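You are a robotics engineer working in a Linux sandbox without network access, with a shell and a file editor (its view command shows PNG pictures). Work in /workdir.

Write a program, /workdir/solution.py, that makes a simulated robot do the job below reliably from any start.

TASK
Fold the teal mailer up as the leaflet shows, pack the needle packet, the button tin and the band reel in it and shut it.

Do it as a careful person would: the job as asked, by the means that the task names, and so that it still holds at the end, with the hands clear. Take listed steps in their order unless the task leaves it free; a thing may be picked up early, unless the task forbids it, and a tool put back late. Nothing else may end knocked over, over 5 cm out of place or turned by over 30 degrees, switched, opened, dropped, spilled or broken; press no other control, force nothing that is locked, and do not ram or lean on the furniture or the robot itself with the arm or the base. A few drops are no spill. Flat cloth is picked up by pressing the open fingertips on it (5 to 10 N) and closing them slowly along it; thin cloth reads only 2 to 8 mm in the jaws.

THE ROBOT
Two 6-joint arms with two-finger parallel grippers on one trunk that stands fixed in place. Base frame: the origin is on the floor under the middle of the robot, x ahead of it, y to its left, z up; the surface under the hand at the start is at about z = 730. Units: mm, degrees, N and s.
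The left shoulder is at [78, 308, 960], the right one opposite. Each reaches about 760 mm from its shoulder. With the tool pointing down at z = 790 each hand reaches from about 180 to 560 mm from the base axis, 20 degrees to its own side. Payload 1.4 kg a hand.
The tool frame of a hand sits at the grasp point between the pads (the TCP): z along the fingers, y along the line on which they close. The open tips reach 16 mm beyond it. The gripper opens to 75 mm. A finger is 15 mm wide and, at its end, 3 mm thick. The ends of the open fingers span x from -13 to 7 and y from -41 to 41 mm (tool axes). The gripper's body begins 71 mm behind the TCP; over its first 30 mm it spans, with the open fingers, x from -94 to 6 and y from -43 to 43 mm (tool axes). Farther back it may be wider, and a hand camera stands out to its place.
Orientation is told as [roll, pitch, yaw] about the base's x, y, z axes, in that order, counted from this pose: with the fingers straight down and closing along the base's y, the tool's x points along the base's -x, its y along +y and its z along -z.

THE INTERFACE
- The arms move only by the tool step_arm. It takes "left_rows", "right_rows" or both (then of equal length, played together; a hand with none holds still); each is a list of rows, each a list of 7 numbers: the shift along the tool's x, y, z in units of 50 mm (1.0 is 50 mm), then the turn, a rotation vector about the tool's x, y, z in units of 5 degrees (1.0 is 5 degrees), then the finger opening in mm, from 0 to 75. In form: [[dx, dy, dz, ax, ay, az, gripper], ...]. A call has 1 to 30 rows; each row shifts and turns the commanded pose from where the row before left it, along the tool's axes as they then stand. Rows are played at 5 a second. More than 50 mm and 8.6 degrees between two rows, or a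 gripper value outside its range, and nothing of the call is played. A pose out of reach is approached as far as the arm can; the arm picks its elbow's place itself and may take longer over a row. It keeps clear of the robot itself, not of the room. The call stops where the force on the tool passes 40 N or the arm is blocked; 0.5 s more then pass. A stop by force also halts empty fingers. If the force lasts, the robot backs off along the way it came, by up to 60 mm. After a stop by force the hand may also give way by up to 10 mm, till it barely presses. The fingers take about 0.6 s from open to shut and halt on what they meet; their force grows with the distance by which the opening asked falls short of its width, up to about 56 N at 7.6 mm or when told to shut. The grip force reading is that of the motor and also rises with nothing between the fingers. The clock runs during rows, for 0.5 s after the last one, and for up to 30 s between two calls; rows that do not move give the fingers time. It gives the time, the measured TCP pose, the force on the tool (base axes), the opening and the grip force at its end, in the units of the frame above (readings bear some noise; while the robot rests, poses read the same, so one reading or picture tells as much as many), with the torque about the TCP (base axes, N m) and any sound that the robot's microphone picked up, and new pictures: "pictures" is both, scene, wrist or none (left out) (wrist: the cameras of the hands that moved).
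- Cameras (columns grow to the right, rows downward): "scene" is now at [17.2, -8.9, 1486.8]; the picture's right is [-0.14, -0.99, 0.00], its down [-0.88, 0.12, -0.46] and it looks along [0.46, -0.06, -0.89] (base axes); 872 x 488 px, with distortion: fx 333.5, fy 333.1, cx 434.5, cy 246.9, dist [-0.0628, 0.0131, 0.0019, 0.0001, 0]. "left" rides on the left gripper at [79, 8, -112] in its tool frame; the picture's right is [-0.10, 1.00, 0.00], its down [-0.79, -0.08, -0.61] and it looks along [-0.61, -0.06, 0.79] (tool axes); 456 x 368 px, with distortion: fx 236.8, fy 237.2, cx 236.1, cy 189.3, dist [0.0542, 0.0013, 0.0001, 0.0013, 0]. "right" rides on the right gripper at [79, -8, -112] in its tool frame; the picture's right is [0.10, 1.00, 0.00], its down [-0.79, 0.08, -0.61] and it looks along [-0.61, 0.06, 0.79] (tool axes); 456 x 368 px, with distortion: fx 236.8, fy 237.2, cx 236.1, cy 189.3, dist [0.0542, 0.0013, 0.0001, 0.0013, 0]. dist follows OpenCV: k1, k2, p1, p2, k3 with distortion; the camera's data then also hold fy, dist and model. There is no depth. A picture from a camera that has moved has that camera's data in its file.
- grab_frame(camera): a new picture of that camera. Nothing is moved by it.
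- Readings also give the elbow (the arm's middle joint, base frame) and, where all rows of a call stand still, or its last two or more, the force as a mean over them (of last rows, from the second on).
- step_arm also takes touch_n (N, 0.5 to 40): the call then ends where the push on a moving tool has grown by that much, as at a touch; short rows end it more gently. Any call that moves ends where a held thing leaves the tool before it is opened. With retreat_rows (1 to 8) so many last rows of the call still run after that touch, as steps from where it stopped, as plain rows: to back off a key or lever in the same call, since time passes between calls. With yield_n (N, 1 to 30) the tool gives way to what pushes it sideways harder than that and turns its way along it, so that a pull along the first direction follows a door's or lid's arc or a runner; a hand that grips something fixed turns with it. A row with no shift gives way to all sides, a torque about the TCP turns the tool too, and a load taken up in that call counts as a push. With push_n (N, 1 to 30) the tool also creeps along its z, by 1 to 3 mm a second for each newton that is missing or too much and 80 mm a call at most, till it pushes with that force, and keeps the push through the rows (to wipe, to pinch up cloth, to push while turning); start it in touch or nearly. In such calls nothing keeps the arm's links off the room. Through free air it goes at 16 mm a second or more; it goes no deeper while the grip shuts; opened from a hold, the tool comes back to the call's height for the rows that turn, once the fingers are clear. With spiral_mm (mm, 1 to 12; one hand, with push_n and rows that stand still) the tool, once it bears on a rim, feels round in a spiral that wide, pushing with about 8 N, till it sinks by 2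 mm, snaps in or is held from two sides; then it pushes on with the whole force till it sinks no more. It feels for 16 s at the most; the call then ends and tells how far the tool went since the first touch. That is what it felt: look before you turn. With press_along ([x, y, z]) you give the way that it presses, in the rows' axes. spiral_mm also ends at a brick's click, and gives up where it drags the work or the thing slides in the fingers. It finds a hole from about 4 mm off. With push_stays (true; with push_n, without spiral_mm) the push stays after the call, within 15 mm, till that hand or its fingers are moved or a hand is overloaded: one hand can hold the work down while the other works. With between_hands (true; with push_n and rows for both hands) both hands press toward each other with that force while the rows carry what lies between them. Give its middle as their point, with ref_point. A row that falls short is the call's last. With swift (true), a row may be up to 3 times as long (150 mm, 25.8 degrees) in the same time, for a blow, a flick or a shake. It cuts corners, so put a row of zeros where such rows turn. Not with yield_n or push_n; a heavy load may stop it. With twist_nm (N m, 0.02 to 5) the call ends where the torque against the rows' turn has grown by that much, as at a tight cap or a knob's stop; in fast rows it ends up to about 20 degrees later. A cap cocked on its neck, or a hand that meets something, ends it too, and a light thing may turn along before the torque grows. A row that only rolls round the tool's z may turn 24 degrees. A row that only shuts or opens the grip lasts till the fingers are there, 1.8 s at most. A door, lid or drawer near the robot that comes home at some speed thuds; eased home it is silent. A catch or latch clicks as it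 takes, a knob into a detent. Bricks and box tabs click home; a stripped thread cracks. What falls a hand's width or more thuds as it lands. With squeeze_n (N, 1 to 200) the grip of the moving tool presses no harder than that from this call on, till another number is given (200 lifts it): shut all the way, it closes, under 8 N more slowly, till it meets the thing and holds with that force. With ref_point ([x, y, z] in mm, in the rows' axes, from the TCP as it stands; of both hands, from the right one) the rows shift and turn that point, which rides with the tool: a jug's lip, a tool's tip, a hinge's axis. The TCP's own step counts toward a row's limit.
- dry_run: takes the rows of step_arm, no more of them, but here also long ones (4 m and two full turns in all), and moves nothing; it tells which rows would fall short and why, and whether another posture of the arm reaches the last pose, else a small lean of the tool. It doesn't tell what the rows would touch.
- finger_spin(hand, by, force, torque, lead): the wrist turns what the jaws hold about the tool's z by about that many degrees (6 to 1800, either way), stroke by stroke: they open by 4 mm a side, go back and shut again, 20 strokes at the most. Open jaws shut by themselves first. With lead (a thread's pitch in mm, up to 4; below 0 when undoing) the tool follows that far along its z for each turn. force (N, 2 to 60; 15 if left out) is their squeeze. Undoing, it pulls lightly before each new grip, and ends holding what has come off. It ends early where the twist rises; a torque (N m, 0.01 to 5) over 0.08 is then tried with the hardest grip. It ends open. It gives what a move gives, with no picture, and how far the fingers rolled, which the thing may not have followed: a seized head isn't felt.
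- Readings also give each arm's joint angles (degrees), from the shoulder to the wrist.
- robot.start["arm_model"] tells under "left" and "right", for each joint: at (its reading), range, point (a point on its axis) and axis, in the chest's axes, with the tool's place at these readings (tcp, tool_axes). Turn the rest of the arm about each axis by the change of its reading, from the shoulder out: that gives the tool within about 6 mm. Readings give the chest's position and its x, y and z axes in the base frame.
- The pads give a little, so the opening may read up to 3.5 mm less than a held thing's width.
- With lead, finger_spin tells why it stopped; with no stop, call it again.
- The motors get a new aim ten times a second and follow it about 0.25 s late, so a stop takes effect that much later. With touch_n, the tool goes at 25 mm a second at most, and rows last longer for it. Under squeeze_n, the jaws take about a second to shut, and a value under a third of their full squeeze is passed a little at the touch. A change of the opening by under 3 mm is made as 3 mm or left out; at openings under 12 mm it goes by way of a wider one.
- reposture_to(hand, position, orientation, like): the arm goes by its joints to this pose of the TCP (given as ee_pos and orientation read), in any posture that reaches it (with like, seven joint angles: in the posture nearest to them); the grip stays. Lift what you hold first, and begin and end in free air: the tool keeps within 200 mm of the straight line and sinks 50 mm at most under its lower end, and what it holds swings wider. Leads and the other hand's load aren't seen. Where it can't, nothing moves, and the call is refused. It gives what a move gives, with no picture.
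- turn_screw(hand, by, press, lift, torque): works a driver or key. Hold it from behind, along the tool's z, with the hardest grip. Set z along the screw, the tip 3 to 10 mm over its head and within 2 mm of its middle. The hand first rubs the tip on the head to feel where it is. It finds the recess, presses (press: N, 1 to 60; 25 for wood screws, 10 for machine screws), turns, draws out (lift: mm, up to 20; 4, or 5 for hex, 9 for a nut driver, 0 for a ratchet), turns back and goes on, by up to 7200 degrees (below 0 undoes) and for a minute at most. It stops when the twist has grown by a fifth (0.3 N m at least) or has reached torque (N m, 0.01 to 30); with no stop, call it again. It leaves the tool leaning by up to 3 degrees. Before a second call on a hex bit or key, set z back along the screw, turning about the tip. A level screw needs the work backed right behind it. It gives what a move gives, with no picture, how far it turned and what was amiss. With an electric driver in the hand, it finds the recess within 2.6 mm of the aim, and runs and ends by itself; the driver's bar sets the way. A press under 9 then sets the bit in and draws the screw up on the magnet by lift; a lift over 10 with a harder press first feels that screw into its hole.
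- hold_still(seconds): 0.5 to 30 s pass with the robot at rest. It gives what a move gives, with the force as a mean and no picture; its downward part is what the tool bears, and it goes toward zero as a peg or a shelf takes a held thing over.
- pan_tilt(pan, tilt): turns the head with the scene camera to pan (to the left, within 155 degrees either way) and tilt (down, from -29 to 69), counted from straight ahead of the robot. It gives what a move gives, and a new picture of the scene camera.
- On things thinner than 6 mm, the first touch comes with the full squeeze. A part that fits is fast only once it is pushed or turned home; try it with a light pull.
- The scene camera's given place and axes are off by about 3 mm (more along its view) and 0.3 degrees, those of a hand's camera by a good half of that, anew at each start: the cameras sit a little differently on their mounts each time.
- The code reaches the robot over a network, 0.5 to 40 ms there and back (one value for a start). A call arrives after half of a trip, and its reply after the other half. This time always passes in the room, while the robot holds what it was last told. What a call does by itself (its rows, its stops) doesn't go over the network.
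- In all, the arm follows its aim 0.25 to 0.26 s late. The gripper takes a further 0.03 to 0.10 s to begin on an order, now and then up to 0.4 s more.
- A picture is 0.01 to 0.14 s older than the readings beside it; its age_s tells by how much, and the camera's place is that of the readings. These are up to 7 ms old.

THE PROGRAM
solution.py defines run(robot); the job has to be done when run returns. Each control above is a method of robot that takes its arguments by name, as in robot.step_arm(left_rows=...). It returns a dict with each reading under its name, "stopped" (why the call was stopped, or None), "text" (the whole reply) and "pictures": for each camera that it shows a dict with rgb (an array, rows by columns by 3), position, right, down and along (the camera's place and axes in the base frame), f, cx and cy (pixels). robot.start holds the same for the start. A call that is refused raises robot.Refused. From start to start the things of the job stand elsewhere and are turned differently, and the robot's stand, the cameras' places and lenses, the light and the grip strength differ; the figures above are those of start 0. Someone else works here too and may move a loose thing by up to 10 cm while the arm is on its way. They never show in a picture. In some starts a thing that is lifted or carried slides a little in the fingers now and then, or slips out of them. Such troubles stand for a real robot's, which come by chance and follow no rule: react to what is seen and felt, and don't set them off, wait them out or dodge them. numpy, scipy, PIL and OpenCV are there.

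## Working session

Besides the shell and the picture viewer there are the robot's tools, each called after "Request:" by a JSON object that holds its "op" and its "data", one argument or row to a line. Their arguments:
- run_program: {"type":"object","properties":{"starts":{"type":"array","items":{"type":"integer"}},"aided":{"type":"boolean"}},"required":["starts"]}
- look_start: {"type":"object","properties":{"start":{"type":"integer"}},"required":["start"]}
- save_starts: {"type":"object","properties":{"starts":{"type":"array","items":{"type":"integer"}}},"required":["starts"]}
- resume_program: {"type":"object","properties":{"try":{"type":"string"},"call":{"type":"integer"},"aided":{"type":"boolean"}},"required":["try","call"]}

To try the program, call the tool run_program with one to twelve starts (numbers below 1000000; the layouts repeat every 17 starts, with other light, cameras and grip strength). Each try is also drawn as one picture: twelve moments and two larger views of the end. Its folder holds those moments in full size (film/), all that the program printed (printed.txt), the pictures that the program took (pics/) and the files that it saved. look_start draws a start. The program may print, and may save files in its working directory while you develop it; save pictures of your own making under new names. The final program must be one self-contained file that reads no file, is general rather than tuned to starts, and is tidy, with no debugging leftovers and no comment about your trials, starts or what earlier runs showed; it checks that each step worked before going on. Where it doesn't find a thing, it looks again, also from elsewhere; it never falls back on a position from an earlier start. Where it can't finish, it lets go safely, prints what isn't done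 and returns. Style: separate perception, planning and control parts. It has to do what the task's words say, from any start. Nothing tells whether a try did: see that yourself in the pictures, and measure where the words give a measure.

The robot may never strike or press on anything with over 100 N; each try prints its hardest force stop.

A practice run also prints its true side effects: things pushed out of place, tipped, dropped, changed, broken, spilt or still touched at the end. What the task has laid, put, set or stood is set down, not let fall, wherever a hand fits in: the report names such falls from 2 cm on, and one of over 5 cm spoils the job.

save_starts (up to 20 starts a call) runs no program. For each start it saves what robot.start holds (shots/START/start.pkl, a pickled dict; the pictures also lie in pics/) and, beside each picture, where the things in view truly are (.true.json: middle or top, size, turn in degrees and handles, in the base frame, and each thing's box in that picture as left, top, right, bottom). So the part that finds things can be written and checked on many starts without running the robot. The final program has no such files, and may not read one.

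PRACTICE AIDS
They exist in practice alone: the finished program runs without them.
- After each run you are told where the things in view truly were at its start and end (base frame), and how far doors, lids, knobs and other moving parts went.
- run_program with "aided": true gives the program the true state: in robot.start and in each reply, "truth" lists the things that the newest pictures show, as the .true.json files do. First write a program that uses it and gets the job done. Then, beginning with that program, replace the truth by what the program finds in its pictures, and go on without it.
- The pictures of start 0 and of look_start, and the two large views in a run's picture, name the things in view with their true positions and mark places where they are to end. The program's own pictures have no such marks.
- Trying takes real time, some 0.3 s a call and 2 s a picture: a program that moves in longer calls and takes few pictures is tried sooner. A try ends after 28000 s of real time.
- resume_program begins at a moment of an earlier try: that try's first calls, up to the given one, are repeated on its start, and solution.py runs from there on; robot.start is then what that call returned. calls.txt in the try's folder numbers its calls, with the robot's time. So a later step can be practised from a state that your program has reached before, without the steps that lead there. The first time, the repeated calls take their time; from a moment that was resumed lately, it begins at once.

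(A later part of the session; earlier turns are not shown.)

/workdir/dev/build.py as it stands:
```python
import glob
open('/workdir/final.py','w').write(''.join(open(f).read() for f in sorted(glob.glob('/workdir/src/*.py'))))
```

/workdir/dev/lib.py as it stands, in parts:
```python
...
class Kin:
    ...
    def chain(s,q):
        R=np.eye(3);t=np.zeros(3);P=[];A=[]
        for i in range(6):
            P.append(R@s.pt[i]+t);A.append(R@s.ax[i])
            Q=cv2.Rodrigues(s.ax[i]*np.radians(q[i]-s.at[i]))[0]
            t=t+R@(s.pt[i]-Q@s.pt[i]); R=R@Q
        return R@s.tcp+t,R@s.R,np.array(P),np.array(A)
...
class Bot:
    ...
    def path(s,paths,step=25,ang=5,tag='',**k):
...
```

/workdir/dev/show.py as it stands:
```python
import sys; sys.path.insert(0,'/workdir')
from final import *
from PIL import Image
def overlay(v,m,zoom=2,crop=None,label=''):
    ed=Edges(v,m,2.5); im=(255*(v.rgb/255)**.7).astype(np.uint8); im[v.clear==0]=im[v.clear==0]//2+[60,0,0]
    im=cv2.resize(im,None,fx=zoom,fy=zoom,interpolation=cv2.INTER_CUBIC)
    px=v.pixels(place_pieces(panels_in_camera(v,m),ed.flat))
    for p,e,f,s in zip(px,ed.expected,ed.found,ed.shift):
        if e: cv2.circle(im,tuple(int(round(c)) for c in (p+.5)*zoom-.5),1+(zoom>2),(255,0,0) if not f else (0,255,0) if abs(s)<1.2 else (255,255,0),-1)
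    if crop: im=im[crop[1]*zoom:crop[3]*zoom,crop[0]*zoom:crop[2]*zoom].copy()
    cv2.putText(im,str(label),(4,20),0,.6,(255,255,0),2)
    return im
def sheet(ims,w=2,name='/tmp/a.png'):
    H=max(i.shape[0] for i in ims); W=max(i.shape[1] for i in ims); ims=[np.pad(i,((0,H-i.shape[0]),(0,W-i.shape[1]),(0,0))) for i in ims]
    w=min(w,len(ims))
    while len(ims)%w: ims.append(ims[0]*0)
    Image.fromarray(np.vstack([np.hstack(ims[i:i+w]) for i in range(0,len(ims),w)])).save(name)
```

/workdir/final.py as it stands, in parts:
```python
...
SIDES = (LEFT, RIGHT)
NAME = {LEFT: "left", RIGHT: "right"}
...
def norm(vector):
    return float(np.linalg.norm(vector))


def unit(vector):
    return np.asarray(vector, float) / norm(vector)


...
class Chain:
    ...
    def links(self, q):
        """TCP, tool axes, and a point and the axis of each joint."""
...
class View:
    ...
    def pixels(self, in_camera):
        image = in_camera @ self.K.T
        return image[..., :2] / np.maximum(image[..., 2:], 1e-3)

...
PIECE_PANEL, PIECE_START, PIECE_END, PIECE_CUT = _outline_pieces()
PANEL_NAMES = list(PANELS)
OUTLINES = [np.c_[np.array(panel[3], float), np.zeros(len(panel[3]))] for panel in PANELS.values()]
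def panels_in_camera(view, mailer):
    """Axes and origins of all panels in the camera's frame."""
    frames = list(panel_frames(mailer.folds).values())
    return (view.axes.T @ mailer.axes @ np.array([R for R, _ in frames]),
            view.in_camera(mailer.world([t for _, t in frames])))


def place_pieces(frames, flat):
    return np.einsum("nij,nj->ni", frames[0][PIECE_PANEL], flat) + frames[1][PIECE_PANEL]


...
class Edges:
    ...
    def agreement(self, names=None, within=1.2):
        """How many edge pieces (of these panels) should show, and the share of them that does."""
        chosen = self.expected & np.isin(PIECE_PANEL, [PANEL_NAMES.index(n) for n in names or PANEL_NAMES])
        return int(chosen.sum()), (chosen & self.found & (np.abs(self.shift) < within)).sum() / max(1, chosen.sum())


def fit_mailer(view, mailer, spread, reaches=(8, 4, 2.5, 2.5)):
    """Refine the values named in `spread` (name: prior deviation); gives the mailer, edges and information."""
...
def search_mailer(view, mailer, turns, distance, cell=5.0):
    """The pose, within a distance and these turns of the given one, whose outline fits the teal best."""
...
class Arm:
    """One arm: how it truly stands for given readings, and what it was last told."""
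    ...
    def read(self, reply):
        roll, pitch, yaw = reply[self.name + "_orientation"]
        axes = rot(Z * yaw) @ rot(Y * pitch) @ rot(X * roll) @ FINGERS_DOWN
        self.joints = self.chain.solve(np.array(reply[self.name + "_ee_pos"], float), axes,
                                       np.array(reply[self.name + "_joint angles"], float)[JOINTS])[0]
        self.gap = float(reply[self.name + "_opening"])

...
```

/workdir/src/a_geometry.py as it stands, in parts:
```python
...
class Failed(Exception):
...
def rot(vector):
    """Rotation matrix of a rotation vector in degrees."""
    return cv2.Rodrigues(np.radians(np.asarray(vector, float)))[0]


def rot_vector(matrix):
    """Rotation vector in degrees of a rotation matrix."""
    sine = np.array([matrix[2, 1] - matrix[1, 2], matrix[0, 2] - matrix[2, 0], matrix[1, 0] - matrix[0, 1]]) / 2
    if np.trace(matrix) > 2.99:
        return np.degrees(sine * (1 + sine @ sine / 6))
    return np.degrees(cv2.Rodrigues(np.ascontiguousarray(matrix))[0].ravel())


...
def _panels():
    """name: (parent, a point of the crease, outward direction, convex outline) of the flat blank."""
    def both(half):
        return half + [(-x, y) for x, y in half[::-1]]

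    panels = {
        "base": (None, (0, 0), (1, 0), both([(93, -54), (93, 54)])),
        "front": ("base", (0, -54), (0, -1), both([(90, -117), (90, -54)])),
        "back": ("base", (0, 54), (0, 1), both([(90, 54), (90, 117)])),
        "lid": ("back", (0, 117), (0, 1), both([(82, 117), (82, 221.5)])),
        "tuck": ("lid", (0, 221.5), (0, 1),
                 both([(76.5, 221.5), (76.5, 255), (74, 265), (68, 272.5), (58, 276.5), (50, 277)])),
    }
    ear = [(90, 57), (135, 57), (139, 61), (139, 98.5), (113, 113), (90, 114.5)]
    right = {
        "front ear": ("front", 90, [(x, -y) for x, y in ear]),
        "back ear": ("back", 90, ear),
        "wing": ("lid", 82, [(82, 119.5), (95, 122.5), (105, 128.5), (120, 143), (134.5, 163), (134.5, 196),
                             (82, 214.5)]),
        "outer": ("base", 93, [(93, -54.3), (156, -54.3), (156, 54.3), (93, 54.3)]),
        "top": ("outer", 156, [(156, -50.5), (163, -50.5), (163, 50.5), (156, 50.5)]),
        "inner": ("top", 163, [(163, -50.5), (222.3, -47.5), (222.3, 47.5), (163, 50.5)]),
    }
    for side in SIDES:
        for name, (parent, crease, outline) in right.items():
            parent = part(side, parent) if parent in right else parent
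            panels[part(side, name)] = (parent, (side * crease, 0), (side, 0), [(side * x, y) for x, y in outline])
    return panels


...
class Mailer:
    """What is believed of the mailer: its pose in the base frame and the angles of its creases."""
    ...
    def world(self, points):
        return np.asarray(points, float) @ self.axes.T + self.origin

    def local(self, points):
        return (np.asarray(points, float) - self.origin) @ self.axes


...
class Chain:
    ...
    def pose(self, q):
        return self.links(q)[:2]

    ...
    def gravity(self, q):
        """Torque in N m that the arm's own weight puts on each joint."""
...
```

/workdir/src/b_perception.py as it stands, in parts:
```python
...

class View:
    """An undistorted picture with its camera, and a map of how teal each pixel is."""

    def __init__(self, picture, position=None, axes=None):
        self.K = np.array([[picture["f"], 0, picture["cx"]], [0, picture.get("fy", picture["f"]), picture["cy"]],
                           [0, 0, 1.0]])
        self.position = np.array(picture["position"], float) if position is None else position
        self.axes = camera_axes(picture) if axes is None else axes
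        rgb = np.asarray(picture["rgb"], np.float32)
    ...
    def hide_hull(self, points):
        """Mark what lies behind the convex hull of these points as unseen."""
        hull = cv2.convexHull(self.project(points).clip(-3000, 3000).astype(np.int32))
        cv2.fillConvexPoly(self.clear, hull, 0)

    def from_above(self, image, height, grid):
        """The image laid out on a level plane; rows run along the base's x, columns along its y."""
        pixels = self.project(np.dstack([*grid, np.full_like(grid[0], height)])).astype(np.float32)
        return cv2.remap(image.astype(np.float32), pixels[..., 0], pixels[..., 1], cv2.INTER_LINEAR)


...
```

View /tmp/a.png

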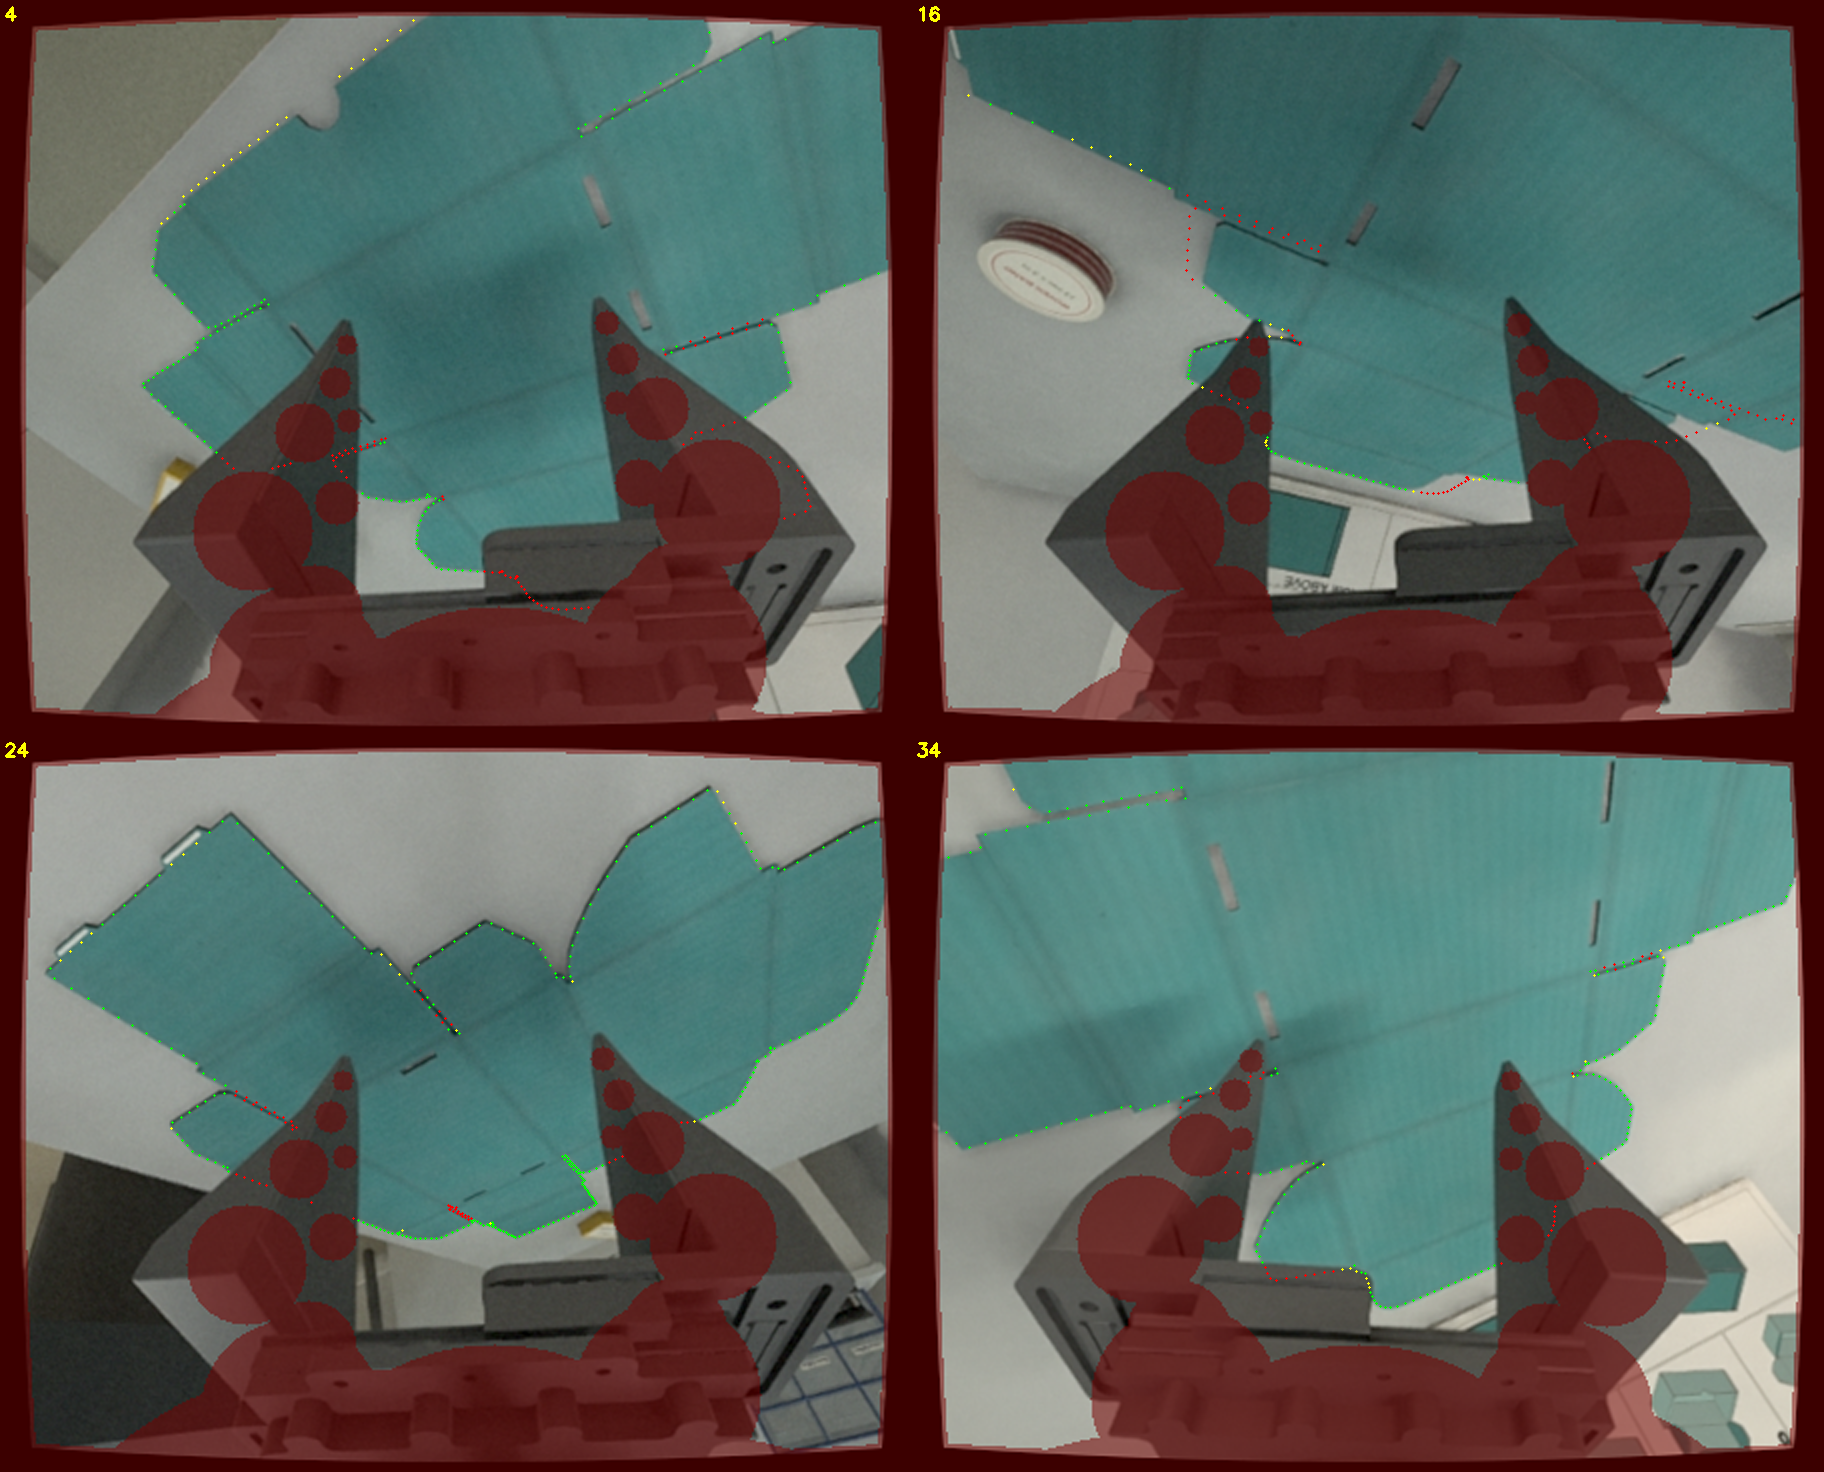

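```bash
cd /workdir; python3 - <<'E'
import re
p='src/b_perception.py'; s=open(p).read()
s=s.replace('''    def from_above(self''','''    def hide_own_hand(self, p, R, opening):
        """Mark the gripper that carries this camera as unseen."""
        for f in (-1, 1):
            finger = [(x, f * (opening / 2 + y), z) for x, y, z in FINGER_HULL]
            self.hide_hull(np.array(finger) @ R.T + p)
        self.hide_hull(np.array(PALM_HULL) @ R.T + p)

    def from_above(self''')
s=s.replace('''class View:''','''FINGER_HULL = [(9, -2, 18), (9, 5, 18), (-7, -2, 18), (-7, 5, 18), (9, -2, -68), (12, 26, -62), (9, 22, -85),
               (-85, -2, -62), (-85, 26, -62)]
PALM_HULL = [(x, y, z) for x, z in ((12, -55), (-98, -55), (25, -100)) for y in (-48, 48)]


class View:''')
open(p,'w').write(s)
E
python3 dev/build.py
cat > /tmp/t.py <<'E'
import sys,pickle; sys.path.insert(0,'/workdir/dev')
from show import *
d=pickle.load(open('/workdir/runs/066_start14/log.pkl','rb')); c=pickle.load(open('/tmp/cal14.pkl','rb'))
pics=[(e['n'],p) for e in d['log'] for k,p in e['r'].get('pictures',{}).items() if k!='scene']
ims=[]
for i in (21,30):
    o=c['out'][i]; v=View(pics[i][1]); v.hide_own_hand(*c['chains'][o['s']].pose(o['q']),75); ims.append(overlay(v,Mailer(**o['m']),1,label=pics[i][0]))
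sheet(ims)
E
python3 /tmp/t.py
```

```text
(no output)
```

View /tmp/a.png

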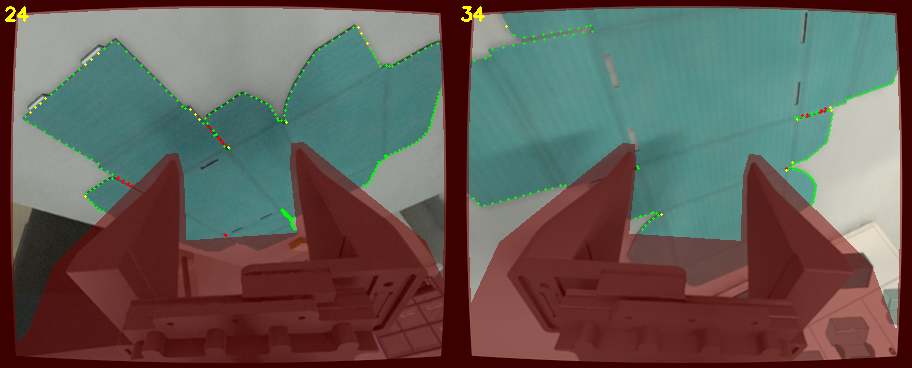

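```bash
cd /workdir; sed -i 's/((12, -55), (-98, -55), (25, -100))/((10, -65), (-98, -65), (25, -100))/' src/b_perception.py; python3 dev/build.py
cat > dev/cal1.py <<'E'
import sys,pickle; sys.path.insert(0,'/workdir')
from final import *
np.set_printoptions(precision=1,suppress=True,linewidth=200)
def truth(r):
    for t in r.get('truth',[]):
        if t['name']=='teal mailer': return t
res=collections.defaultdict(list)
for st in sys.argv[1:]:
    d=pickle.load(open(f'/workdir/runs/066_start{st}/log.pkl','rb')); S=d['start']; t=truth(S)
    M=Mailer(x=t['centre'][0],y=t['centre'][1],yaw=t['yaw']); out=[]
    arms={s:Arm(S,s) for s in SIDES}; last={s:M for s in SIDES}
    for e in d['log']:
        r=e['r']
        for s in SIDES:
            pic=r.get('pictures',{}).get(NAME[s])
            if not pic: continue
            a=arms[s]; a.read(r); v=View(pic); p,R=a.chain.pose(a.joints); v.hide_own_hand(p,R,75); c=[]
            for m in (search_mailer(v,M,range(-6,7,3),60),last[s]):
                m,ed,H=fit_mailer(v,m,dict(x=30,y=30,z=30,roll=6,pitch=6,yaw=6),(16,8,4,2.5,2.5,2.5)); c.append((ed.agreement()[1],m,ed,H))
            ag,m,ed,H=max(c,key=lambda c:c[0]); n=ed.agreement()[0]
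            if ag>.65: last[s]=m
            else: print(st,e['n'],ag)
            out.append(dict(s=s,q=a.joints,m=m.values,H=H,ag=ag,n=n,cam=(v.position,v.axes),note=e['note'][s],mount=(R.T@(v.position-p),R.T@v.axes)))
            if ag>.65:
                fr=panels_in_camera(v,m); mid=(PIECE_START+PIECE_END)/2; o=np.cross(PIECE_END-PIECE_START,Z); o/=np.linalg.norm(o,axis=1)[:,None]
                o*=np.sign(np.einsum('ni,ni->n',o,mid-np.array([x.mean(0) for x in OUTLINES])[PIECE_PANEL]))[:,None]
                k=((v.pixels(place_pieces(fr,ed.flat+o))-v.pixels(place_pieces(fr,ed.flat)))*ed.normal).sum(1)
                tow=np.einsum('ni,ni->n',place_pieces(fr,mid+o)-place_pieces(fr,mid),place_pieces(fr,mid))<0
                for i in np.nonzero(ed.found&(abs(k)>.35))[0]: res[i].append((ed.shift[i]*np.sign(k[i]),abs(k[i]),tow[i],int(st)))
    print(st,np.mean([o['ag'] for o in out]),np.mean([c[0][0]>.65]))
    pickle.dump(dict(M=M.values,out=out,chains={s:arms[s].chain for s in SIDES}),open(f'/tmp/cal{st}.pkl','wb'))
pickle.dump(dict(res),open('/tmp/res.pkl','wb'))
E
python3 dev/cal1.py 0 2 12 14
cat > /tmp/t.py <<'E'
import sys,pickle; sys.path.insert(0,'/workdir')
from final import *
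res=pickle.load(open('/tmp/res.pkl','rb')); mid=(PIECE_START+PIECE_END)/2; d=PIECE_END-PIECE_START; g=collections.defaultdict(list)
for i,v in res.items():
    n=PANEL_NAMES[PIECE_PANEL[i]].replace('left ','').replace('right ',''); g[n,round(np.degrees(np.arctan2(abs(d[i,1]),abs(d[i,0])))),int(np.sign(mid[i,1]-OUTLINES[PIECE_PANEL[i]][:,1].mean())) if abs(d[i,0])>abs(d[i,1]) else 0]+=[(*x,abs(mid[i,0]),mid[i,1]) for x in v]
for k,v in sorted(g.items()):
    v=np.array(v); a=v[v[:,2]>0]; b=v[v[:,2]==0]
    if len(v)>60: print(k,len(v),v[:,4:].mean(0).round(),'toward px %.2f mm %.2f'%(np.median(a[:,0]),np.median(a[:,0]/a[:,1])) if len(a)>5 else '','away px %.2f mm %.2f'%(np.median(b[:,0]),np.median(b[:,0]/b[:,1])) if len(b)>5 else '')
A=np.array([x for v in g.values() for x in v])
for t in (0,1):
    a=A[A[:,2]==t]; print(t,np.polyfit(a[:,1],a[:,0],1),[np.median(a[a[:,3]==s,0]).round(2) for s in (0,2,12,14)])
E
python3 /tmp/t.py
```

```text
0 8 0.6486486486486487
0 39 0.644808743169399
0 0.818269573603028 1.0
2 0.7981007534668809 1.0
12 9 0.6414141414141414
12 18 0.6296296296296297
12 0.8265284179118677 1.0
14 0.8387063225772543 1.0
('back', 0, 1) 192 [ 86. 117.] toward px -0.58 mm -0.68 away px -0.45 mm -0.63
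('back', 90, 0) 299 [90. 84.] toward px 0.08 mm 0.08 away px 0.22 mm 0.37
('back ear', 0, -1) 739 [109.  57.] toward px -0.23 mm -0.23 away px -0.32 mm -0.35
('back ear', 4, 1) 763 [101. 114.] toward px 0.20 mm 0.20 away px -0.11 mm -0.17
('back ear', 29, 1) 853 [126. 106.] toward px -0.01 mm -0.01 away px 0.06 mm 0.08
('back ear', 45, 0) 191 [137.  59.] toward px -0.22 mm -0.22 away px -0.31 mm -0.54
('back ear', 90, 0) 1087 [135.  82.] toward px -0.26 mm -0.21 away px -0.11 mm -0.14
('base', 0, -1) 134 [ 90. -54.] toward px 0.02 mm 0.02 away px -0.44 mm -0.48
('base', 0, 1) 118 [90. 54.] toward px -0.16 mm -0.20 away px -0.56 mm -0.68
('front', 0, -1) 2470 [  50. -117.] toward px -0.35 mm -0.24 away px -0.35 mm -0.31
('front', 90, 0) 269 [ 90. -71.] toward px -0.10 mm -0.07 away px 0.34 mm 0.43
('front ear', 0, 1) 1298 [111. -57.] toward px -0.31 mm -0.30 away px -0.35 mm -0.33
('front ear', 4, -1) 673 [ 101. -114.] toward px 0.04 mm 0.03 away px -0.12 mm -0.11
('front ear', 29, -1) 747 [ 126. -106.] toward px 0.19 mm 0.12 away px 0.14 mm 0.12
('front ear', 45, 0) 194 [137. -59.] toward px -0.10 mm -0.15 away px 0.05 mm 0.06
('front ear', 90, 0) 941 [139. -79.] toward px -0.11 mm -0.10 away px 0.08 mm 0.08
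('inner', 3, -1) 1160 [189. -49.] toward px 0.13 mm 0.13 away px 0.04 mm 0.05
('inner', 3, 1) 1387 [190.  49.] toward px 0.20 mm 0.20 away px 0.08 mm 0.10
('inner', 90, 0) 1184 [220.   3.] toward px 0.21 mm 0.12 away px 0.19 mm 0.29
('lid', 0, 1) 92 [ 77. 222.]  away px -0.12 mm -0.21
('lid', 90, 0) 313 [ 82. 172.] toward px 0.01 mm 0.01 away px 0.10 mm 0.17
('outer', 0, -1) 1664 [125. -54.] toward px 0.25 mm 0.21 away px 0.30 mm 0.30
('outer', 0, 1) 1256 [130.  54.] toward px 0.29 mm 0.29 away px 0.24 mm 0.30
('outer', 90, 0) 314 [156.   5.] toward px 0.14 mm 0.09 away px 0.12 mm 0.12
('top', 0, -1) 171 [160. -50.] toward px 0.31 mm 0.29 away px 0.03 mm 0.03
('top', 0, 1) 183 [160.  50.] toward px 0.31 mm 0.26 away px -0.02 mm -0.03
('top', 90, 0) 65 [160.  39.] toward px -0.48 mm -0.75 away px 0.45 mm 0.88
('tuck', 0, 1) 384 [ 24. 277.]  away px 0.01 mm 0.02
('tuck', 22, 1) 79 [ 63. 275.]  away px 0.31 mm 0.47
('tuck', 51, 0) 96 [ 71. 269.] toward px 0.27 mm 0.26 away px 0.05 mm 0.11
('tuck', 76, 0) 122 [ 75. 260.] toward px 0.10 mm 0.10 away px 0.06 mm 0.08
('tuck', 90, 0) 541 [ 76. 238.] toward px 0.02 mm 0.02 away px 0.03 mm 0.06
('wing', 13, -1) 329 [ 89. 121.] toward px 0.19 mm 0.26 away px 0.04 mm 0.04
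('wing', 19, 1) 707 [108. 205.] toward px -0.45 mm -0.39 away px -0.16 mm -0.25
('wing', 31, -1) 398 [100. 125.] toward px 0.08 mm 0.11 away px 0.07 mm 0.11
('wing', 44, -1) 534 [112. 136.] toward px 0.45 mm 0.61 away px 0.34 mm 0.48
('wing', 54, 0) 619 [127. 153.] toward px 0.26 mm 0.34 away px 0.15 mm 0.26
('wing', 90, 0) 773 [128. 180.] toward px 0.23 mm 0.24 away px 0.12 mm 0.22
0 [-0.15617999  0.10796194] [np.float64(-0.02), np.float64(-0.03), np.float64(0.0), np.float64(-0.0)]
1 [0.02259704 0.00579744] [np.float64(0.03), np.float64(-0.01), np.float64(0.05), np.float64(0.03)]
```

```bash
cd /workdir; python3 - <<'E'
p='src/a_geometry.py'; s=open(p).read()
s=s.replace('both([(90, -117), (90, -54)])','both([(90, -116.7), (90, -54)])').replace('both([(90, 54), (90, 117)])','both([(90, 54), (90, 116.7)])')
s=s.replace('ear = [(90, 57), (135, 57), (139, 61),','ear = [(90, 57.3), (135, 57.3), (139, 61),').replace('(120, 143), (134.5, 163), (134.5, 196),\n                             (82, 214.5)','(120.5, 142.6), (134.7, 163), (134.7, 195.6),\n                             (82, 214.2)')
s=s.replace('[(93, -54.3), (156, -54.3), (156, 54.3), (93, 54.3)]','[(93, -54.5), (156, -54.5), (156, 54.5), (93, 54.5)]')
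open(p,'w').write(s)
E
python3 dev/build.py; python3 dev/cal1.py 0 2 12 14
cat > dev/cal2.py <<'E'
import sys,pickle; sys.path.insert(0,'/workdir')
from final import *
np.set_printoptions(precision=2,suppress=True,linewidth=200)
def fit(st,s,terms,show=True,sub=None):
    c=pickle.load(open(f'/tmp/cal{st}.pkl','rb')); ch=c['chains'][s]; M=Mailer(**c['M']); D=[o for o in c['out'] if o['s']==s and o['ag']>.66]
    for o in D:
        m=Mailer(**o['m']); o['pc']=M.world(m.local(o['cam'][0])); o['Rc']=M.axes@m.axes.T@o['cam'][1]; o['g']=ch.gravity(o['q'])
    def unpack(x): return {k:x[6*i:6*i+6]*np.array(v) for i,(k,v) in enumerate(terms.items())}
    def model(P,o):
        z=np.zeros(6); q=o['q']+P.get('off',z)+P.get('grav',z)*o['g']+P.get('sign',z)*np.tanh(o['g']/.05)+P.get('slide',z)*o['note']['slide']+P.get('gain',z)*(o['q']-[35,35,90,40,80,0])/100+P.get('lag',z)*(o['note']['command']-o['q'])
        p,R=ch.pose(q); b=P.get('base',z); p=rot(b[3:])@(p-ch.points[0])+ch.points[0]+b[:3]; R=rot(b[3:])@R
        m=P.get('mount',z); return p,R,p+R@(o['mount'][0]+m[:3]),R@rot(m[3:])@o['mount'][1]
    def err(P,o):
        _,_,pc,Rc=model(P,o); t=o['Rc'].T@(M.world([0,30,0])-o['pc'])
        return np.r_[pc+Rc@t-M.world([0,30,0]),rot_vector(Rc@o['Rc'].T)]
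    def f(x):
        P=unpack(x); return np.r_[np.concatenate([err(P,o)/[.7,.7,.7,.2,.2,.2] for o in D]),x]
    r=least_squares(f,np.zeros(6*len(terms)),loss='soft_l1'); P=unpack(r.x); E=np.array([err(P,o) for o in D])
    print(st,NAME[s][0],len(D),'rms',np.sqrt((E**2).mean(0)))
    if show:
        for k in P: print('     ',k,P[k])
    return P,E,D
if __name__=='__main__':
  T=dict(off=[2]*6,base=[5,5,5,.01,.01,.01],mount=[2,2,2,.3,.3,.3])
  for extra in ({},dict(grav=[.3,.3,.3,1,1,1]),dict(sign=[.5]*6),dict(slide=[.5]*6),dict(gain=[1]*6),dict(lag=[.5]*6),dict(base=[5,5,5,1,1,1])):
    print(extra)
    for st in (0,14):
        for s in SIDES: fit(st,s,{**T,**extra},False)
E
time python3 dev/cal2.py
```

```text
0 0.843392347375649 1.0
2 18 0.5862068965517241
2 0.8097828345079418 1.0
12 0.8415431318179732 1.0
14 46 0.6268115942028986
14 47 0.6185567010309279
14 0.847065357755152 0.0
{}
0 l 22 rms [0.94 0.82 1.2  0.31 0.34 0.22]
0 r 22 rms [0.78 1.15 1.35 0.23 0.46 0.22]
14 l 22 rms [0.92 0.75 1.22 0.26 0.23 0.2 ]
14 r 20 rms [0.82 1.29 1.23 0.36 0.3  0.18]
{'grav': [0.3, 0.3, 0.3, 1, 1, 1]}
0 l 22 rms [0.71 0.57 1.15 0.29 0.36 0.22]
0 r 22 rms [0.68 1.12 1.27 0.22 0.46 0.22]
14 l 22 rms [0.67 0.62 1.07 0.23 0.2  0.22]
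14 r 20 rms [0.67 1.18 1.16 0.35 0.31 0.18]
{'sign': [0.5, 0.5, 0.5, 0.5, 0.5, 0.5]}
0 l 22 rms [0.92 0.78 1.21 0.3  0.36 0.22]
0 r 22 rms [0.77 1.09 1.37 0.24 0.47 0.22]
14 l 22 rms [0.94 0.77 1.2  0.25 0.22 0.21]
14 r 20 rms [0.79 1.17 1.25 0.34 0.31 0.18]
{'slide': [0.5, 0.5, 0.5, 0.5, 0.5, 0.5]}
0 l 22 rms [0.8  0.79 1.16 0.3  0.34 0.19]
0 r 22 rms [0.67 0.73 1.35 0.24 0.46 0.14]
14 l 22 rms [0.66 0.81 1.18 0.25 0.23 0.13]
14 r 20 rms [0.42 1.   1.26 0.33 0.3  0.1 ]
{'gain': [1, 1, 1, 1, 1, 1]}
0 l 22 rms [0.77 0.49 1.16 0.3  0.36 0.19]
0 r 22 rms [0.71 1.03 1.27 0.22 0.46 0.21]
14 l 22 rms [0.85 0.44 1.12 0.24 0.2  0.2 ]
14 r 20 rms [0.67 1.02 1.24 0.35 0.3  0.15]
{'lag': [0.5, 0.5, 0.5, 0.5, 0.5, 0.5]}
0 l 22 rms [0.83 0.78 1.17 0.3  0.34 0.2 ]
0 r 22 rms [0.74 0.96 1.23 0.24 0.45 0.19]
14 l 22 rms [0.7  0.78 1.19 0.25 0.22 0.15]
14 r 20 rms [0.58 1.06 1.17 0.35 0.3  0.13]
{'base': [5, 5, 5, 1, 1, 1]}
0 l 22 rms [0.71 0.64 0.87 0.26 0.34 0.14]
0 r 22 rms [0.76 1.05 0.85 0.25 0.46 0.17]
14 l 22 rms [0.72 0.75 1.18 0.23 0.18 0.15]
14 r 20 rms [0.82 1.11 1.16 0.36 0.3  0.14]
real	0m20.884s
user	0m20.963s
sys	0m0.048s
```

```bash
cd /workdir; cat > /tmp/t.py <<'E'
import sys; sys.path.insert(0,'/workdir/dev')
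from cal2 import *
T=dict(off=[2]*6,base=[5,5,5,1,1,1],mount=[2,2,2,.3,.3,.3],grav=[.3,.3,.3,1,1,1],slide=[.3]*6)
for st in (0,2,12,14):
    for s in SIDES: P,E,D=fit(st,s,T,True)
for o,e in zip(D,E): print(o['q'].round(),e,o['note']['slide'].round(),o['note']['goal']-o['q'])
E
python3 /tmp/t.py
```

```text
0 l 22 rms [0.42 0.49 0.86 0.25 0.34 0.1 ]
      off [-0.44  0.18  0.3   0.14 -0.78  1.05]
      base [-0.07 -1.2  -0.48  0.17 -1.13  0.11]
      mount [ 1.46  0.3   0.78  0.07 -0.16 -0.03]
      grav [0.   0.06 0.   0.33 0.52 0.  ]
      slide [-0.08  0.    0.01 -0.    0.01 -0.01]
0 r 22 rms [0.48 0.54 0.81 0.23 0.47 0.11]
      off [-0.16  0.2   0.16  1.86 -2.    0.94]
      base [15.   -3.17 -1.64 -0.49 -0.98 -0.04]
      mount [ 0.    1.05 -0.67  0.03 -0.09 -0.03]
      grav [ 0.    0.04  0.14  0.2  -0.08 -0.  ]
      slide [-0.15  0.    0.   -0.03 -0.04 -0.01]
2 l 21 rms [0.47 0.38 0.68 0.2  0.2  0.11]
      off [-1.08 -0.32  0.23 -2.17 -3.05 -2.62]
      base [-7.84 -2.73  2.88  0.37 -0.3   0.24]
      mount [ 0.84  0.81  0.63 -0.06 -0.16  0.  ]
      grav [-0.    0.04  0.1   0.24  0.75 -0.  ]
      slide [-0.13 -0.01  0.01  0.03 -0.09 -0.01]
2 r 22 rms [0.39 0.47 0.97 0.23 0.14 0.1 ]
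      off [ 0.49  0.08  0.56 -3.52  0.15 -3.81]
      base [-11.82   1.29   2.17   0.25  -0.76   0.12]
      mount [ 1.6  -1.14  0.59  0.01 -0.32  0.  ]
      grav [-0.    0.05 -0.06 -0.18  0.97  0.  ]
      slide [-0.1   0.    0.01  0.04 -0.03 -0.04]
12 l 21 rms [0.37 0.86 1.59 0.25 0.39 0.13]
      off [-0.27 -0.09 -0.05  3.12 -0.63  1.66]
      base [13.83  0.65 -4.81 -0.03 -1.14  0.07]
      mount [-2.95  0.28  0.21 -0.24 -0.15 -0.05]
      grav [-0.    0.07  0.16  0.43  0.51 -0.  ]
      slide [-0.15 -0.12  0.01 -0.07 -0.06 -0.01]
12 r 21 rms [0.34 0.36 0.5  0.18 0.2  0.09]
      off [ 0.04 -0.92  0.33 -0.42 -1.    1.09]
      base [ 1.76 -1.36 -2.72 -0.36 -0.7   0.01]
      mount [-0.85  1.29 -2.24 -0.21 -0.37 -0.03]
      grav [ 0.    0.08  0.04  0.24  0.32 -0.  ]
      slide [-0.14 -0.02  0.01  0.01 -0.05 -0.  ]
14 l 22 rms [0.44 0.61 0.93 0.2  0.18 0.11]
      off [ 0.05 -1.18  0.65 -2.38  1.23  1.35]
      base [-5.61 -3.67  1.66  0.39 -0.45 -0.01]
      mount [-1.9  -0.1   1.18 -0.1  -0.28 -0.02]
      grav [0.   0.07 0.13 0.5  0.85 0.  ]
      slide [-0.11 -0.02  0.01  0.03 -0.03 -0.05]
14 r 20 rms [0.38 0.71 1.13 0.32 0.32 0.06]
      off [ 0.74 -1.05  1.08 -1.67  0.98 -0.55]
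      base [-0.81 -0.63  1.16 -0.16 -0.71  0.18]
      mount [ 1.74  0.22 -0.29 -0.1  -0.46 -0.02]
      grav [ 0.    0.09 -0.04  0.29  0.75 -0.  ]
      slide [-0.13 -0.02  0.02  0.03 -0.04 -0.02]
[ 25.  29. 100.  45.  90. -20.] [ 0.72 -0.86  0.7  -0.2   0.02 -0.03] [ 1.  1.  1. -1.  1. -1.] [-0.09  0.09  0.19 -0.29 -0.08  0.24]
[ 35.  34.  97.  44.  88. -32.] [-0.23  0.13 -0.07 -0.01 -0.06 -0.03] [ 1.  1.  1. -1. -1. -1.] [-0.02  0.25 -0.4   0.04 -0.06  0.03]
[ 46.  28. 107.  43.  96. -18.] [ 0.04 -0.29 -1.09 -0.16 -0.19 -0.01] [ 1.  1.  1. -1.  1.  1.] [ 0.24  0.26 -0.12 -0.11  0.06  0.27]
[33. 38. 89. 55. 79.  4.] [-0.33 -0.01 -0.34 -0.16 -0.33 -0.09] [-1.  1.  1. -1. -1.  1.] [ 0.08  0.54 -0.55  0.19 -0.17  0.09]
[28. 42. 83. 48. 67.  2.] [ 0.53  0.49 -0.45  0.08  0.08  0.02] [-1.  1.  1. -1. -1. -1.] [-0.01  0.27  0.05 -0.23 -0.09  0.05]
[31. 35. 99. 38. 71. 16.] [-0.13  0.83 -0.08 -0.04 -0.02  0.  ] [ 1.  1.  1. -1.  1.  1.] [ 0.07  0.01 -0.21  0.17 -0.03 -0.14]
[31. 35. 91. 51. 84. 19.] [-0.27  0.52  1.16 -0.15  0.17  0.  ] [ 1.  1.  1. -1.  1.  1.] [ 0.11  0.21 -0.22 -0.12 -0.15 -0.02]
[32. 32. 97. 50. 65. 35.] [ 0.13 -1.01 -2.64  1.16 -0.04  0.12] [ 1.  1.  1. -1. -1.  1.] [ 0.16 -0.2   0.26 -0.17 -0.19  0.08]
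[21. 37. 95. 42. 70. 42.] [-0.63  0.16  1.25 -0.15  0.29  0.02] [-1.  1.  1. -1.  1.  1.] [ 0.08 -0.23  0.35 -0.27 -0.13 -0.1 ]
[39. 45. 90. 47. 74. 42.] [ 0.17  2.52 -0.53 -0.   -0.93 -0.07] [ 1.  1.  1. -1.  1.  1.] [ 0.09 -0.22  0.03  0.21  0.04  0.04]
[40. 27. 95. 53. 82. 66.] [-0.2  -0.17  0.39 -0.13  0.11 -0.14] [ 1.  1.  1. -1.  1.  1.] [ 0.16  0.04 -0.08 -0.02  0.02 -0.01]
[ 39.  28. 115.  24.  78.  99.] [ 0.03  0.17 -2.12  0.49 -0.42 -0.05] [-1.  1.  1. -1. -1.  1.] [ 0.48 -0.25  0.18 -0.34  0.26  0.53]
[ 47.  27. 111.  27.  98. 101.] [-0.09 -0.16  0.78 -0.12  0.1   0.02] [ 1.  1.  1. -1.  1.  1.] [ 0.13  0.27 -0.33  0.38  0.05  0.05]
[ 40.  20. 134.  -4.  93. 100.] [-0.06 -0.06  0.76 -0.02  0.06 -0.02] [-1.  1.  1. -1. -1. -1.] [ 0.14  0.18 -0.16 -0.45  0.08  0.19]
[ 37.  21. 127.   5.  92.  66.] [-0.51 -0.52  1.47 -0.02  0.07  0.03] [-1.  1.  1. -1. -1. -1.] [ 0.2  -0.12 -0.16  0.21  0.24  0.36]
[ 40.  21. 128.   6.  76.  52.] [ 0.18  0.07 -0.07  0.29  0.14  0.09] [ 1.  1.  1. -1. -1. -1.] [ 0.16 -0.15 -0.24  0.25 -0.01  0.04]
[ 15.  17. 138.  -4.  49.  70.] [ 0.47 -0.18 -1.45  0.1  -0.47 -0.04] [-1.  1.  1. -1. -1.  1.] [-0.01 -0.4   0.14 -0.18  0.01  0.04]
[ 36.  43.  79.  57.  89. -31.] [ 0.01  0.11 -0.32  0.03 -0.03  0.01] [ 1.  1.  1. -1.  1. -1.] [ 0.21  0.36 -0.23  0.12 -0.11  0.2 ]
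[ 34.  29. 114.  19.  77. -50.] [-0.31  0.14 -0.23  0.03  0.03  0.07] [-1.  1.  1. -1. -1. -1.] [-0.06  0.04  0.09 -0.17 -0.15 -0.05]
[ 26.  44.  73.  61.  95. -83.] [ 0.89 -0.52  1.78  0.35  0.63  0.09] [-1.  1.  1. -1.  1. -1.] [ 0.09 -0.1  -0.11 -0.08 -0.04  0.14]
```

```bash
cd /workdir; cat > dev/cal3.py <<'E'
import sys,pickle,copy; sys.path.insert(0,'/workdir')
from final import *
np.set_printoptions(precision=2,suppress=True,linewidth=200)
SETS=[]
for st in (0,2,12,14):
    c=pickle.load(open(f'/tmp/cal{st}.pkl','rb'))
    for s in SIDES:
        ch=c['chains'][s]; M=Mailer(**c['M']); D=[o for o in c['out'] if o['s']==s and o['ag']>.7]
        for o in D:
            o['g']=ch.gravity(o['q']); o['W']=np.linalg.cholesky(np.linalg.inv(np.linalg.inv(o['H'])*4+np.diag([.25,.25,.25,.05,.05,.05])**2)).T
        SETS.append((st,s,ch,M,D))
def err(P,o,ch,M):
    z=np.zeros(6); q=o['q']+P.get('off',z)+P.get('grav',z)*o['g']+P.get('slide',z)*o['note']['slide']+P.get('sign',z)*np.tanh(o['g']/.05)+P.get('gain',z)*(o['q']-[35,35,90,40,80,0])/100
    p,R,pts,ax=ch.links(q); b=P.get('base',z); L=P.get('len',z)
    p=p+L[0]*unit(pts[2]-pts[1])+L[1]*unit(pts[3]-pts[2])+L[2]*ax[3]*0+L[2]*np.cross(ax[3],ax[4])+L[3]*ax[2]+L[4]*ax[4]+L[5]*np.cross(ax[1],Z)
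    p=rot(b[3:])@(p-ch.points[0])+ch.points[0]+b[:3]; R=rot(b[3:])@R
    m=P.get('mount',z); pc,Rc=p+R@(o['mount'][0]+m[:3]),R@rot(m[3:])@o['mount'][1]
    A=o['cam'][1]@Rc.T; fm=Mailer(**o['m']); r=rot_vector(A@M.axes@fm.axes.T)
    return np.r_[o['cam'][0]+A@(M.origin-pc)-fm.origin,(rot(Z*fm.yaw).T@r)]
def lin(terms):
    out=[]
    for st,s,ch,M,D in SETS:
        P={k:np.zeros(6) for k in terms}; B=dict(off=[2]*6,base=[9,9,9,.1,.1,.1],mount=[2,2,2,.3,.3,.3])
        def f(P): return np.concatenate([o['W']@err(P,o,ch,M) for o in D])
        r=least_squares(lambda x:np.r_[f({**P,**{k:x[6*i:6*i+6]*B[k] for i,k in enumerate(B)}}),x],np.zeros(18),loss='soft_l1',max_nfev=8)
        P.update({k:r.x[6*i:6*i+6]*B[k] for i,k in enumerate(B)}); f0=f(P)
        Jm={k:np.array([(f({**P,k:P[k]+.01*e})-f0)/.01 for e in np.eye(6)]).T for k in terms}
        out.append((f0-sum(Jm[k]@P[k] for k in terms),Jm,s))
    return out
if __name__=='__main__': pickle.dump(lin(['off','base','mount','grav','slide','sign','gain','len']),open('/tmp/lin.pkl','wb'))
E
python3 dev/cal3.py; cat > /tmp/t.py <<'E'
import pickle,numpy as np
from scipy.linalg import block_diag
np.set_printoptions(precision=2,suppress=True,linewidth=200)
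L=pickle.load(open('/tmp/lin.pkl','rb'))
def solve(own,shared,show=0):
    A=block_diag(*[np.hstack([J[k]*v for k,v in own.items()]) for f,J,s in L]); n=A.shape[1]
    mir=lambda k,s:np.array([1,s,1,s,1,s]) if k=='base' else 1
    if shared: A=np.hstack([A,np.vstack([np.hstack([J[k]*v*mir(k,s) for k,v in shared.items()]) for f,J,s in L])])
    f=np.concatenate([f for f,J,s in L]); w=np.ones(len(f))
    for i in range(8):
        x=-np.linalg.solve(A.T@(A*w[:,None])+np.eye(A.shape[1]),A.T@(w*f)); r=f+A@x; w=1/(1+(r/2)**2)
    print(list(own),list(shared),'cost %.0f'%((4*np.log(1+(r/2)**2)).sum()+x@x),'med',np.median(abs(r)).round(2),len(f))
    if show:
        for i,(k,v) in enumerate(shared.items()): print('   ',k,x[n+6*i:n+6*i+6]*v)
        o=x[:n].reshape(8,-1)*np.concatenate(list(own.values())); print(o if show>1 else np.vstack([o.mean(0),o.std(0)]))
B=dict(off=[1,1,1,2.5,2.5,2.5],base=[9,5,5,.01,.01,.01],mount=[2,2,2,.25,.25,.25]); G=dict(grav=[.3,.3,.3,1,1,1],slide=[.3]*6)
solve(B,{}); solve(B,G,1)
for k,v in dict(sign=[.3]*6,gain=[1]*6,len=[3]*6,base=[5,5,5,1,1,1],mount=[2,2,2,.3,.3,.3]).items(): solve(B,{**G,k:v},1)
for k,v in dict(grav=[.03,.03,.03,.3,.3,.3],gain=[1]*6,len=[2]*6,base=[9,5,5,.5,.5,.5],slide=[.05]*6).items(): solve({**B,k:v},G)
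E
python3 /tmp/t.py
```

```text
['off', 'base', 'mount'] [] cost 2146 med 1.19 978
['off', 'base', 'mount'] ['grav', 'slide'] cost 1349 med 0.78 978
    grav [-0.    0.09  0.07  0.45  0.61  0.  ]
    slide [-0.13 -0.21  0.19  0.04 -0.04 -0.  ]
[[-0.23 -1.29  0.44 -0.59 -0.27 -0.32  0.42 -1.13 -0.79  0.   -0.    0.   -0.39  0.48  0.6  -0.08 -0.21 -0.02]
 [ 0.66  0.41  0.42  2.05  1.32  1.84  9.9   1.92  1.73  0.    0.    0.    1.89  0.87  1.02  0.14  0.14  0.02]]
['off', 'base', 'mount'] ['grav', 'slide', 'sign'] cost 1305 med 0.77 978
    grav [-0.    0.09  0.07  0.47  0.1   0.  ]
    slide [-0.13 -0.11  0.08  0.04 -0.04 -0.  ]
    sign [-0.   -0.64  0.25 -0.08  0.12  0.  ]
[[-0.2  -0.88  0.35 -0.51 -0.28 -0.29  0.7  -1.24 -0.93  0.   -0.    0.   -0.36  0.51  0.72 -0.08 -0.21 -0.02]
 [ 0.66  0.37  0.38  2.06  1.32  1.85  9.94  1.97  1.92  0.    0.    0.    1.88  0.88  1.12  0.15  0.14  0.02]]
['off', 'base', 'mount'] ['grav', 'slide', 'gain'] cost 1282 med 0.76 978
    grav [-0.   -0.07  0.15  0.36  2.36  0.  ]
    slide [-0.12 -0.05  0.05  0.07 -0.03  0.02]
    gain [-0.13  1.61 -0.46 -0.27  1.78 -0.08]
[[-0.21 -0.    0.57 -0.79 -0.45 -0.3   1.09 -1.35 -0.79  0.   -0.    0.   -0.33  0.42  0.   -0.09 -0.21 -0.02]
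 [ 0.67  0.37  0.41  2.06  1.31  1.85  9.97  2.17  1.74  0.    0.    0.    1.85  0.88  1.06  0.14  0.13  0.02]]
['off', 'base', 'mount'] ['grav', 'slide', 'len'] cost 1294 med 0.75 978
    grav [-0.    0.05  0.05  0.42  0.72  0.  ]
    slide [-0.12 -0.06 -0.03 -0.06 -0.03 -0.  ]
    len [-0.63 -0.97 -1.21 -0.43  0.15 -2.95]
[[-0.21 -0.52  0.2  -0.74 -0.29 -0.3   2.1  -0.92  0.06  0.   -0.    0.   -0.29  0.42 -0.14 -0.08 -0.2  -0.02]
 [ 0.67  0.45  0.43  2.08  1.32  1.86  9.98  2.71  1.94  0.01  0.    0.    1.85  0.9   1.28  0.14  0.13  0.02]]
['off', 'base', 'mount'] ['grav', 'slide', 'base'] cost 931 med 0.69 978
    grav [-0.    0.07  0.06  0.4   1.09  0.  ]
    slide [-0.13 -0.1   0.05 -0.01 -0.03 -0.01]
    base [ 0.11  0.61 -0.8   0.02 -0.99 -0.16]
[[-0.02 -0.2   0.38 -0.65 -0.66 -0.19  0.05 -1.65 -0.1   0.   -0.    0.   -0.37  0.45  0.32 -0.06 -0.16 -0.02]
 [ 0.66  0.18  0.33  2.11  1.31  1.83  9.59  1.38  1.7   0.    0.    0.    1.74  0.81  0.79  0.11  0.14  0.02]]
['off', 'base', 'mount'] ['grav', 'slide', 'mount'] cost 1342 med 0.78 978
    grav [-0.    0.09  0.07  0.46  0.65  0.  ]
    slide [-0.13 -0.2   0.18  0.04 -0.04 -0.  ]
    mount [-0.31  0.32  0.7  -0.08 -0.2  -0.07]
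[[-0.23 -1.29  0.45 -0.6  -0.27 -0.32  0.42 -1.14 -0.58  0.   -0.    0.   -0.04  0.04  0.09 -0.01 -0.02 -0.01]
 [ 0.67  0.41  0.42  2.05  1.32  1.83  9.89  1.9   1.72  0.    0.    0.    1.89  0.87  1.04  0.14  0.14  0.02]]
['off', 'base', 'mount', 'grav'] ['grav', 'slide'] cost 1323 med 0.74 978
['off', 'base', 'mount', 'gain'] ['grav', 'slide'] cost 1252 med 0.73 978
['off', 'base', 'mount', 'len'] ['grav', 'slide'] cost 1203 med 0.7 978
['off', 'base', 'mount'] ['grav', 'slide'] cost 879 med 0.66 978
['off', 'base', 'mount', 'slide'] ['grav', 'slide'] cost 1305 med 0.78 978
```

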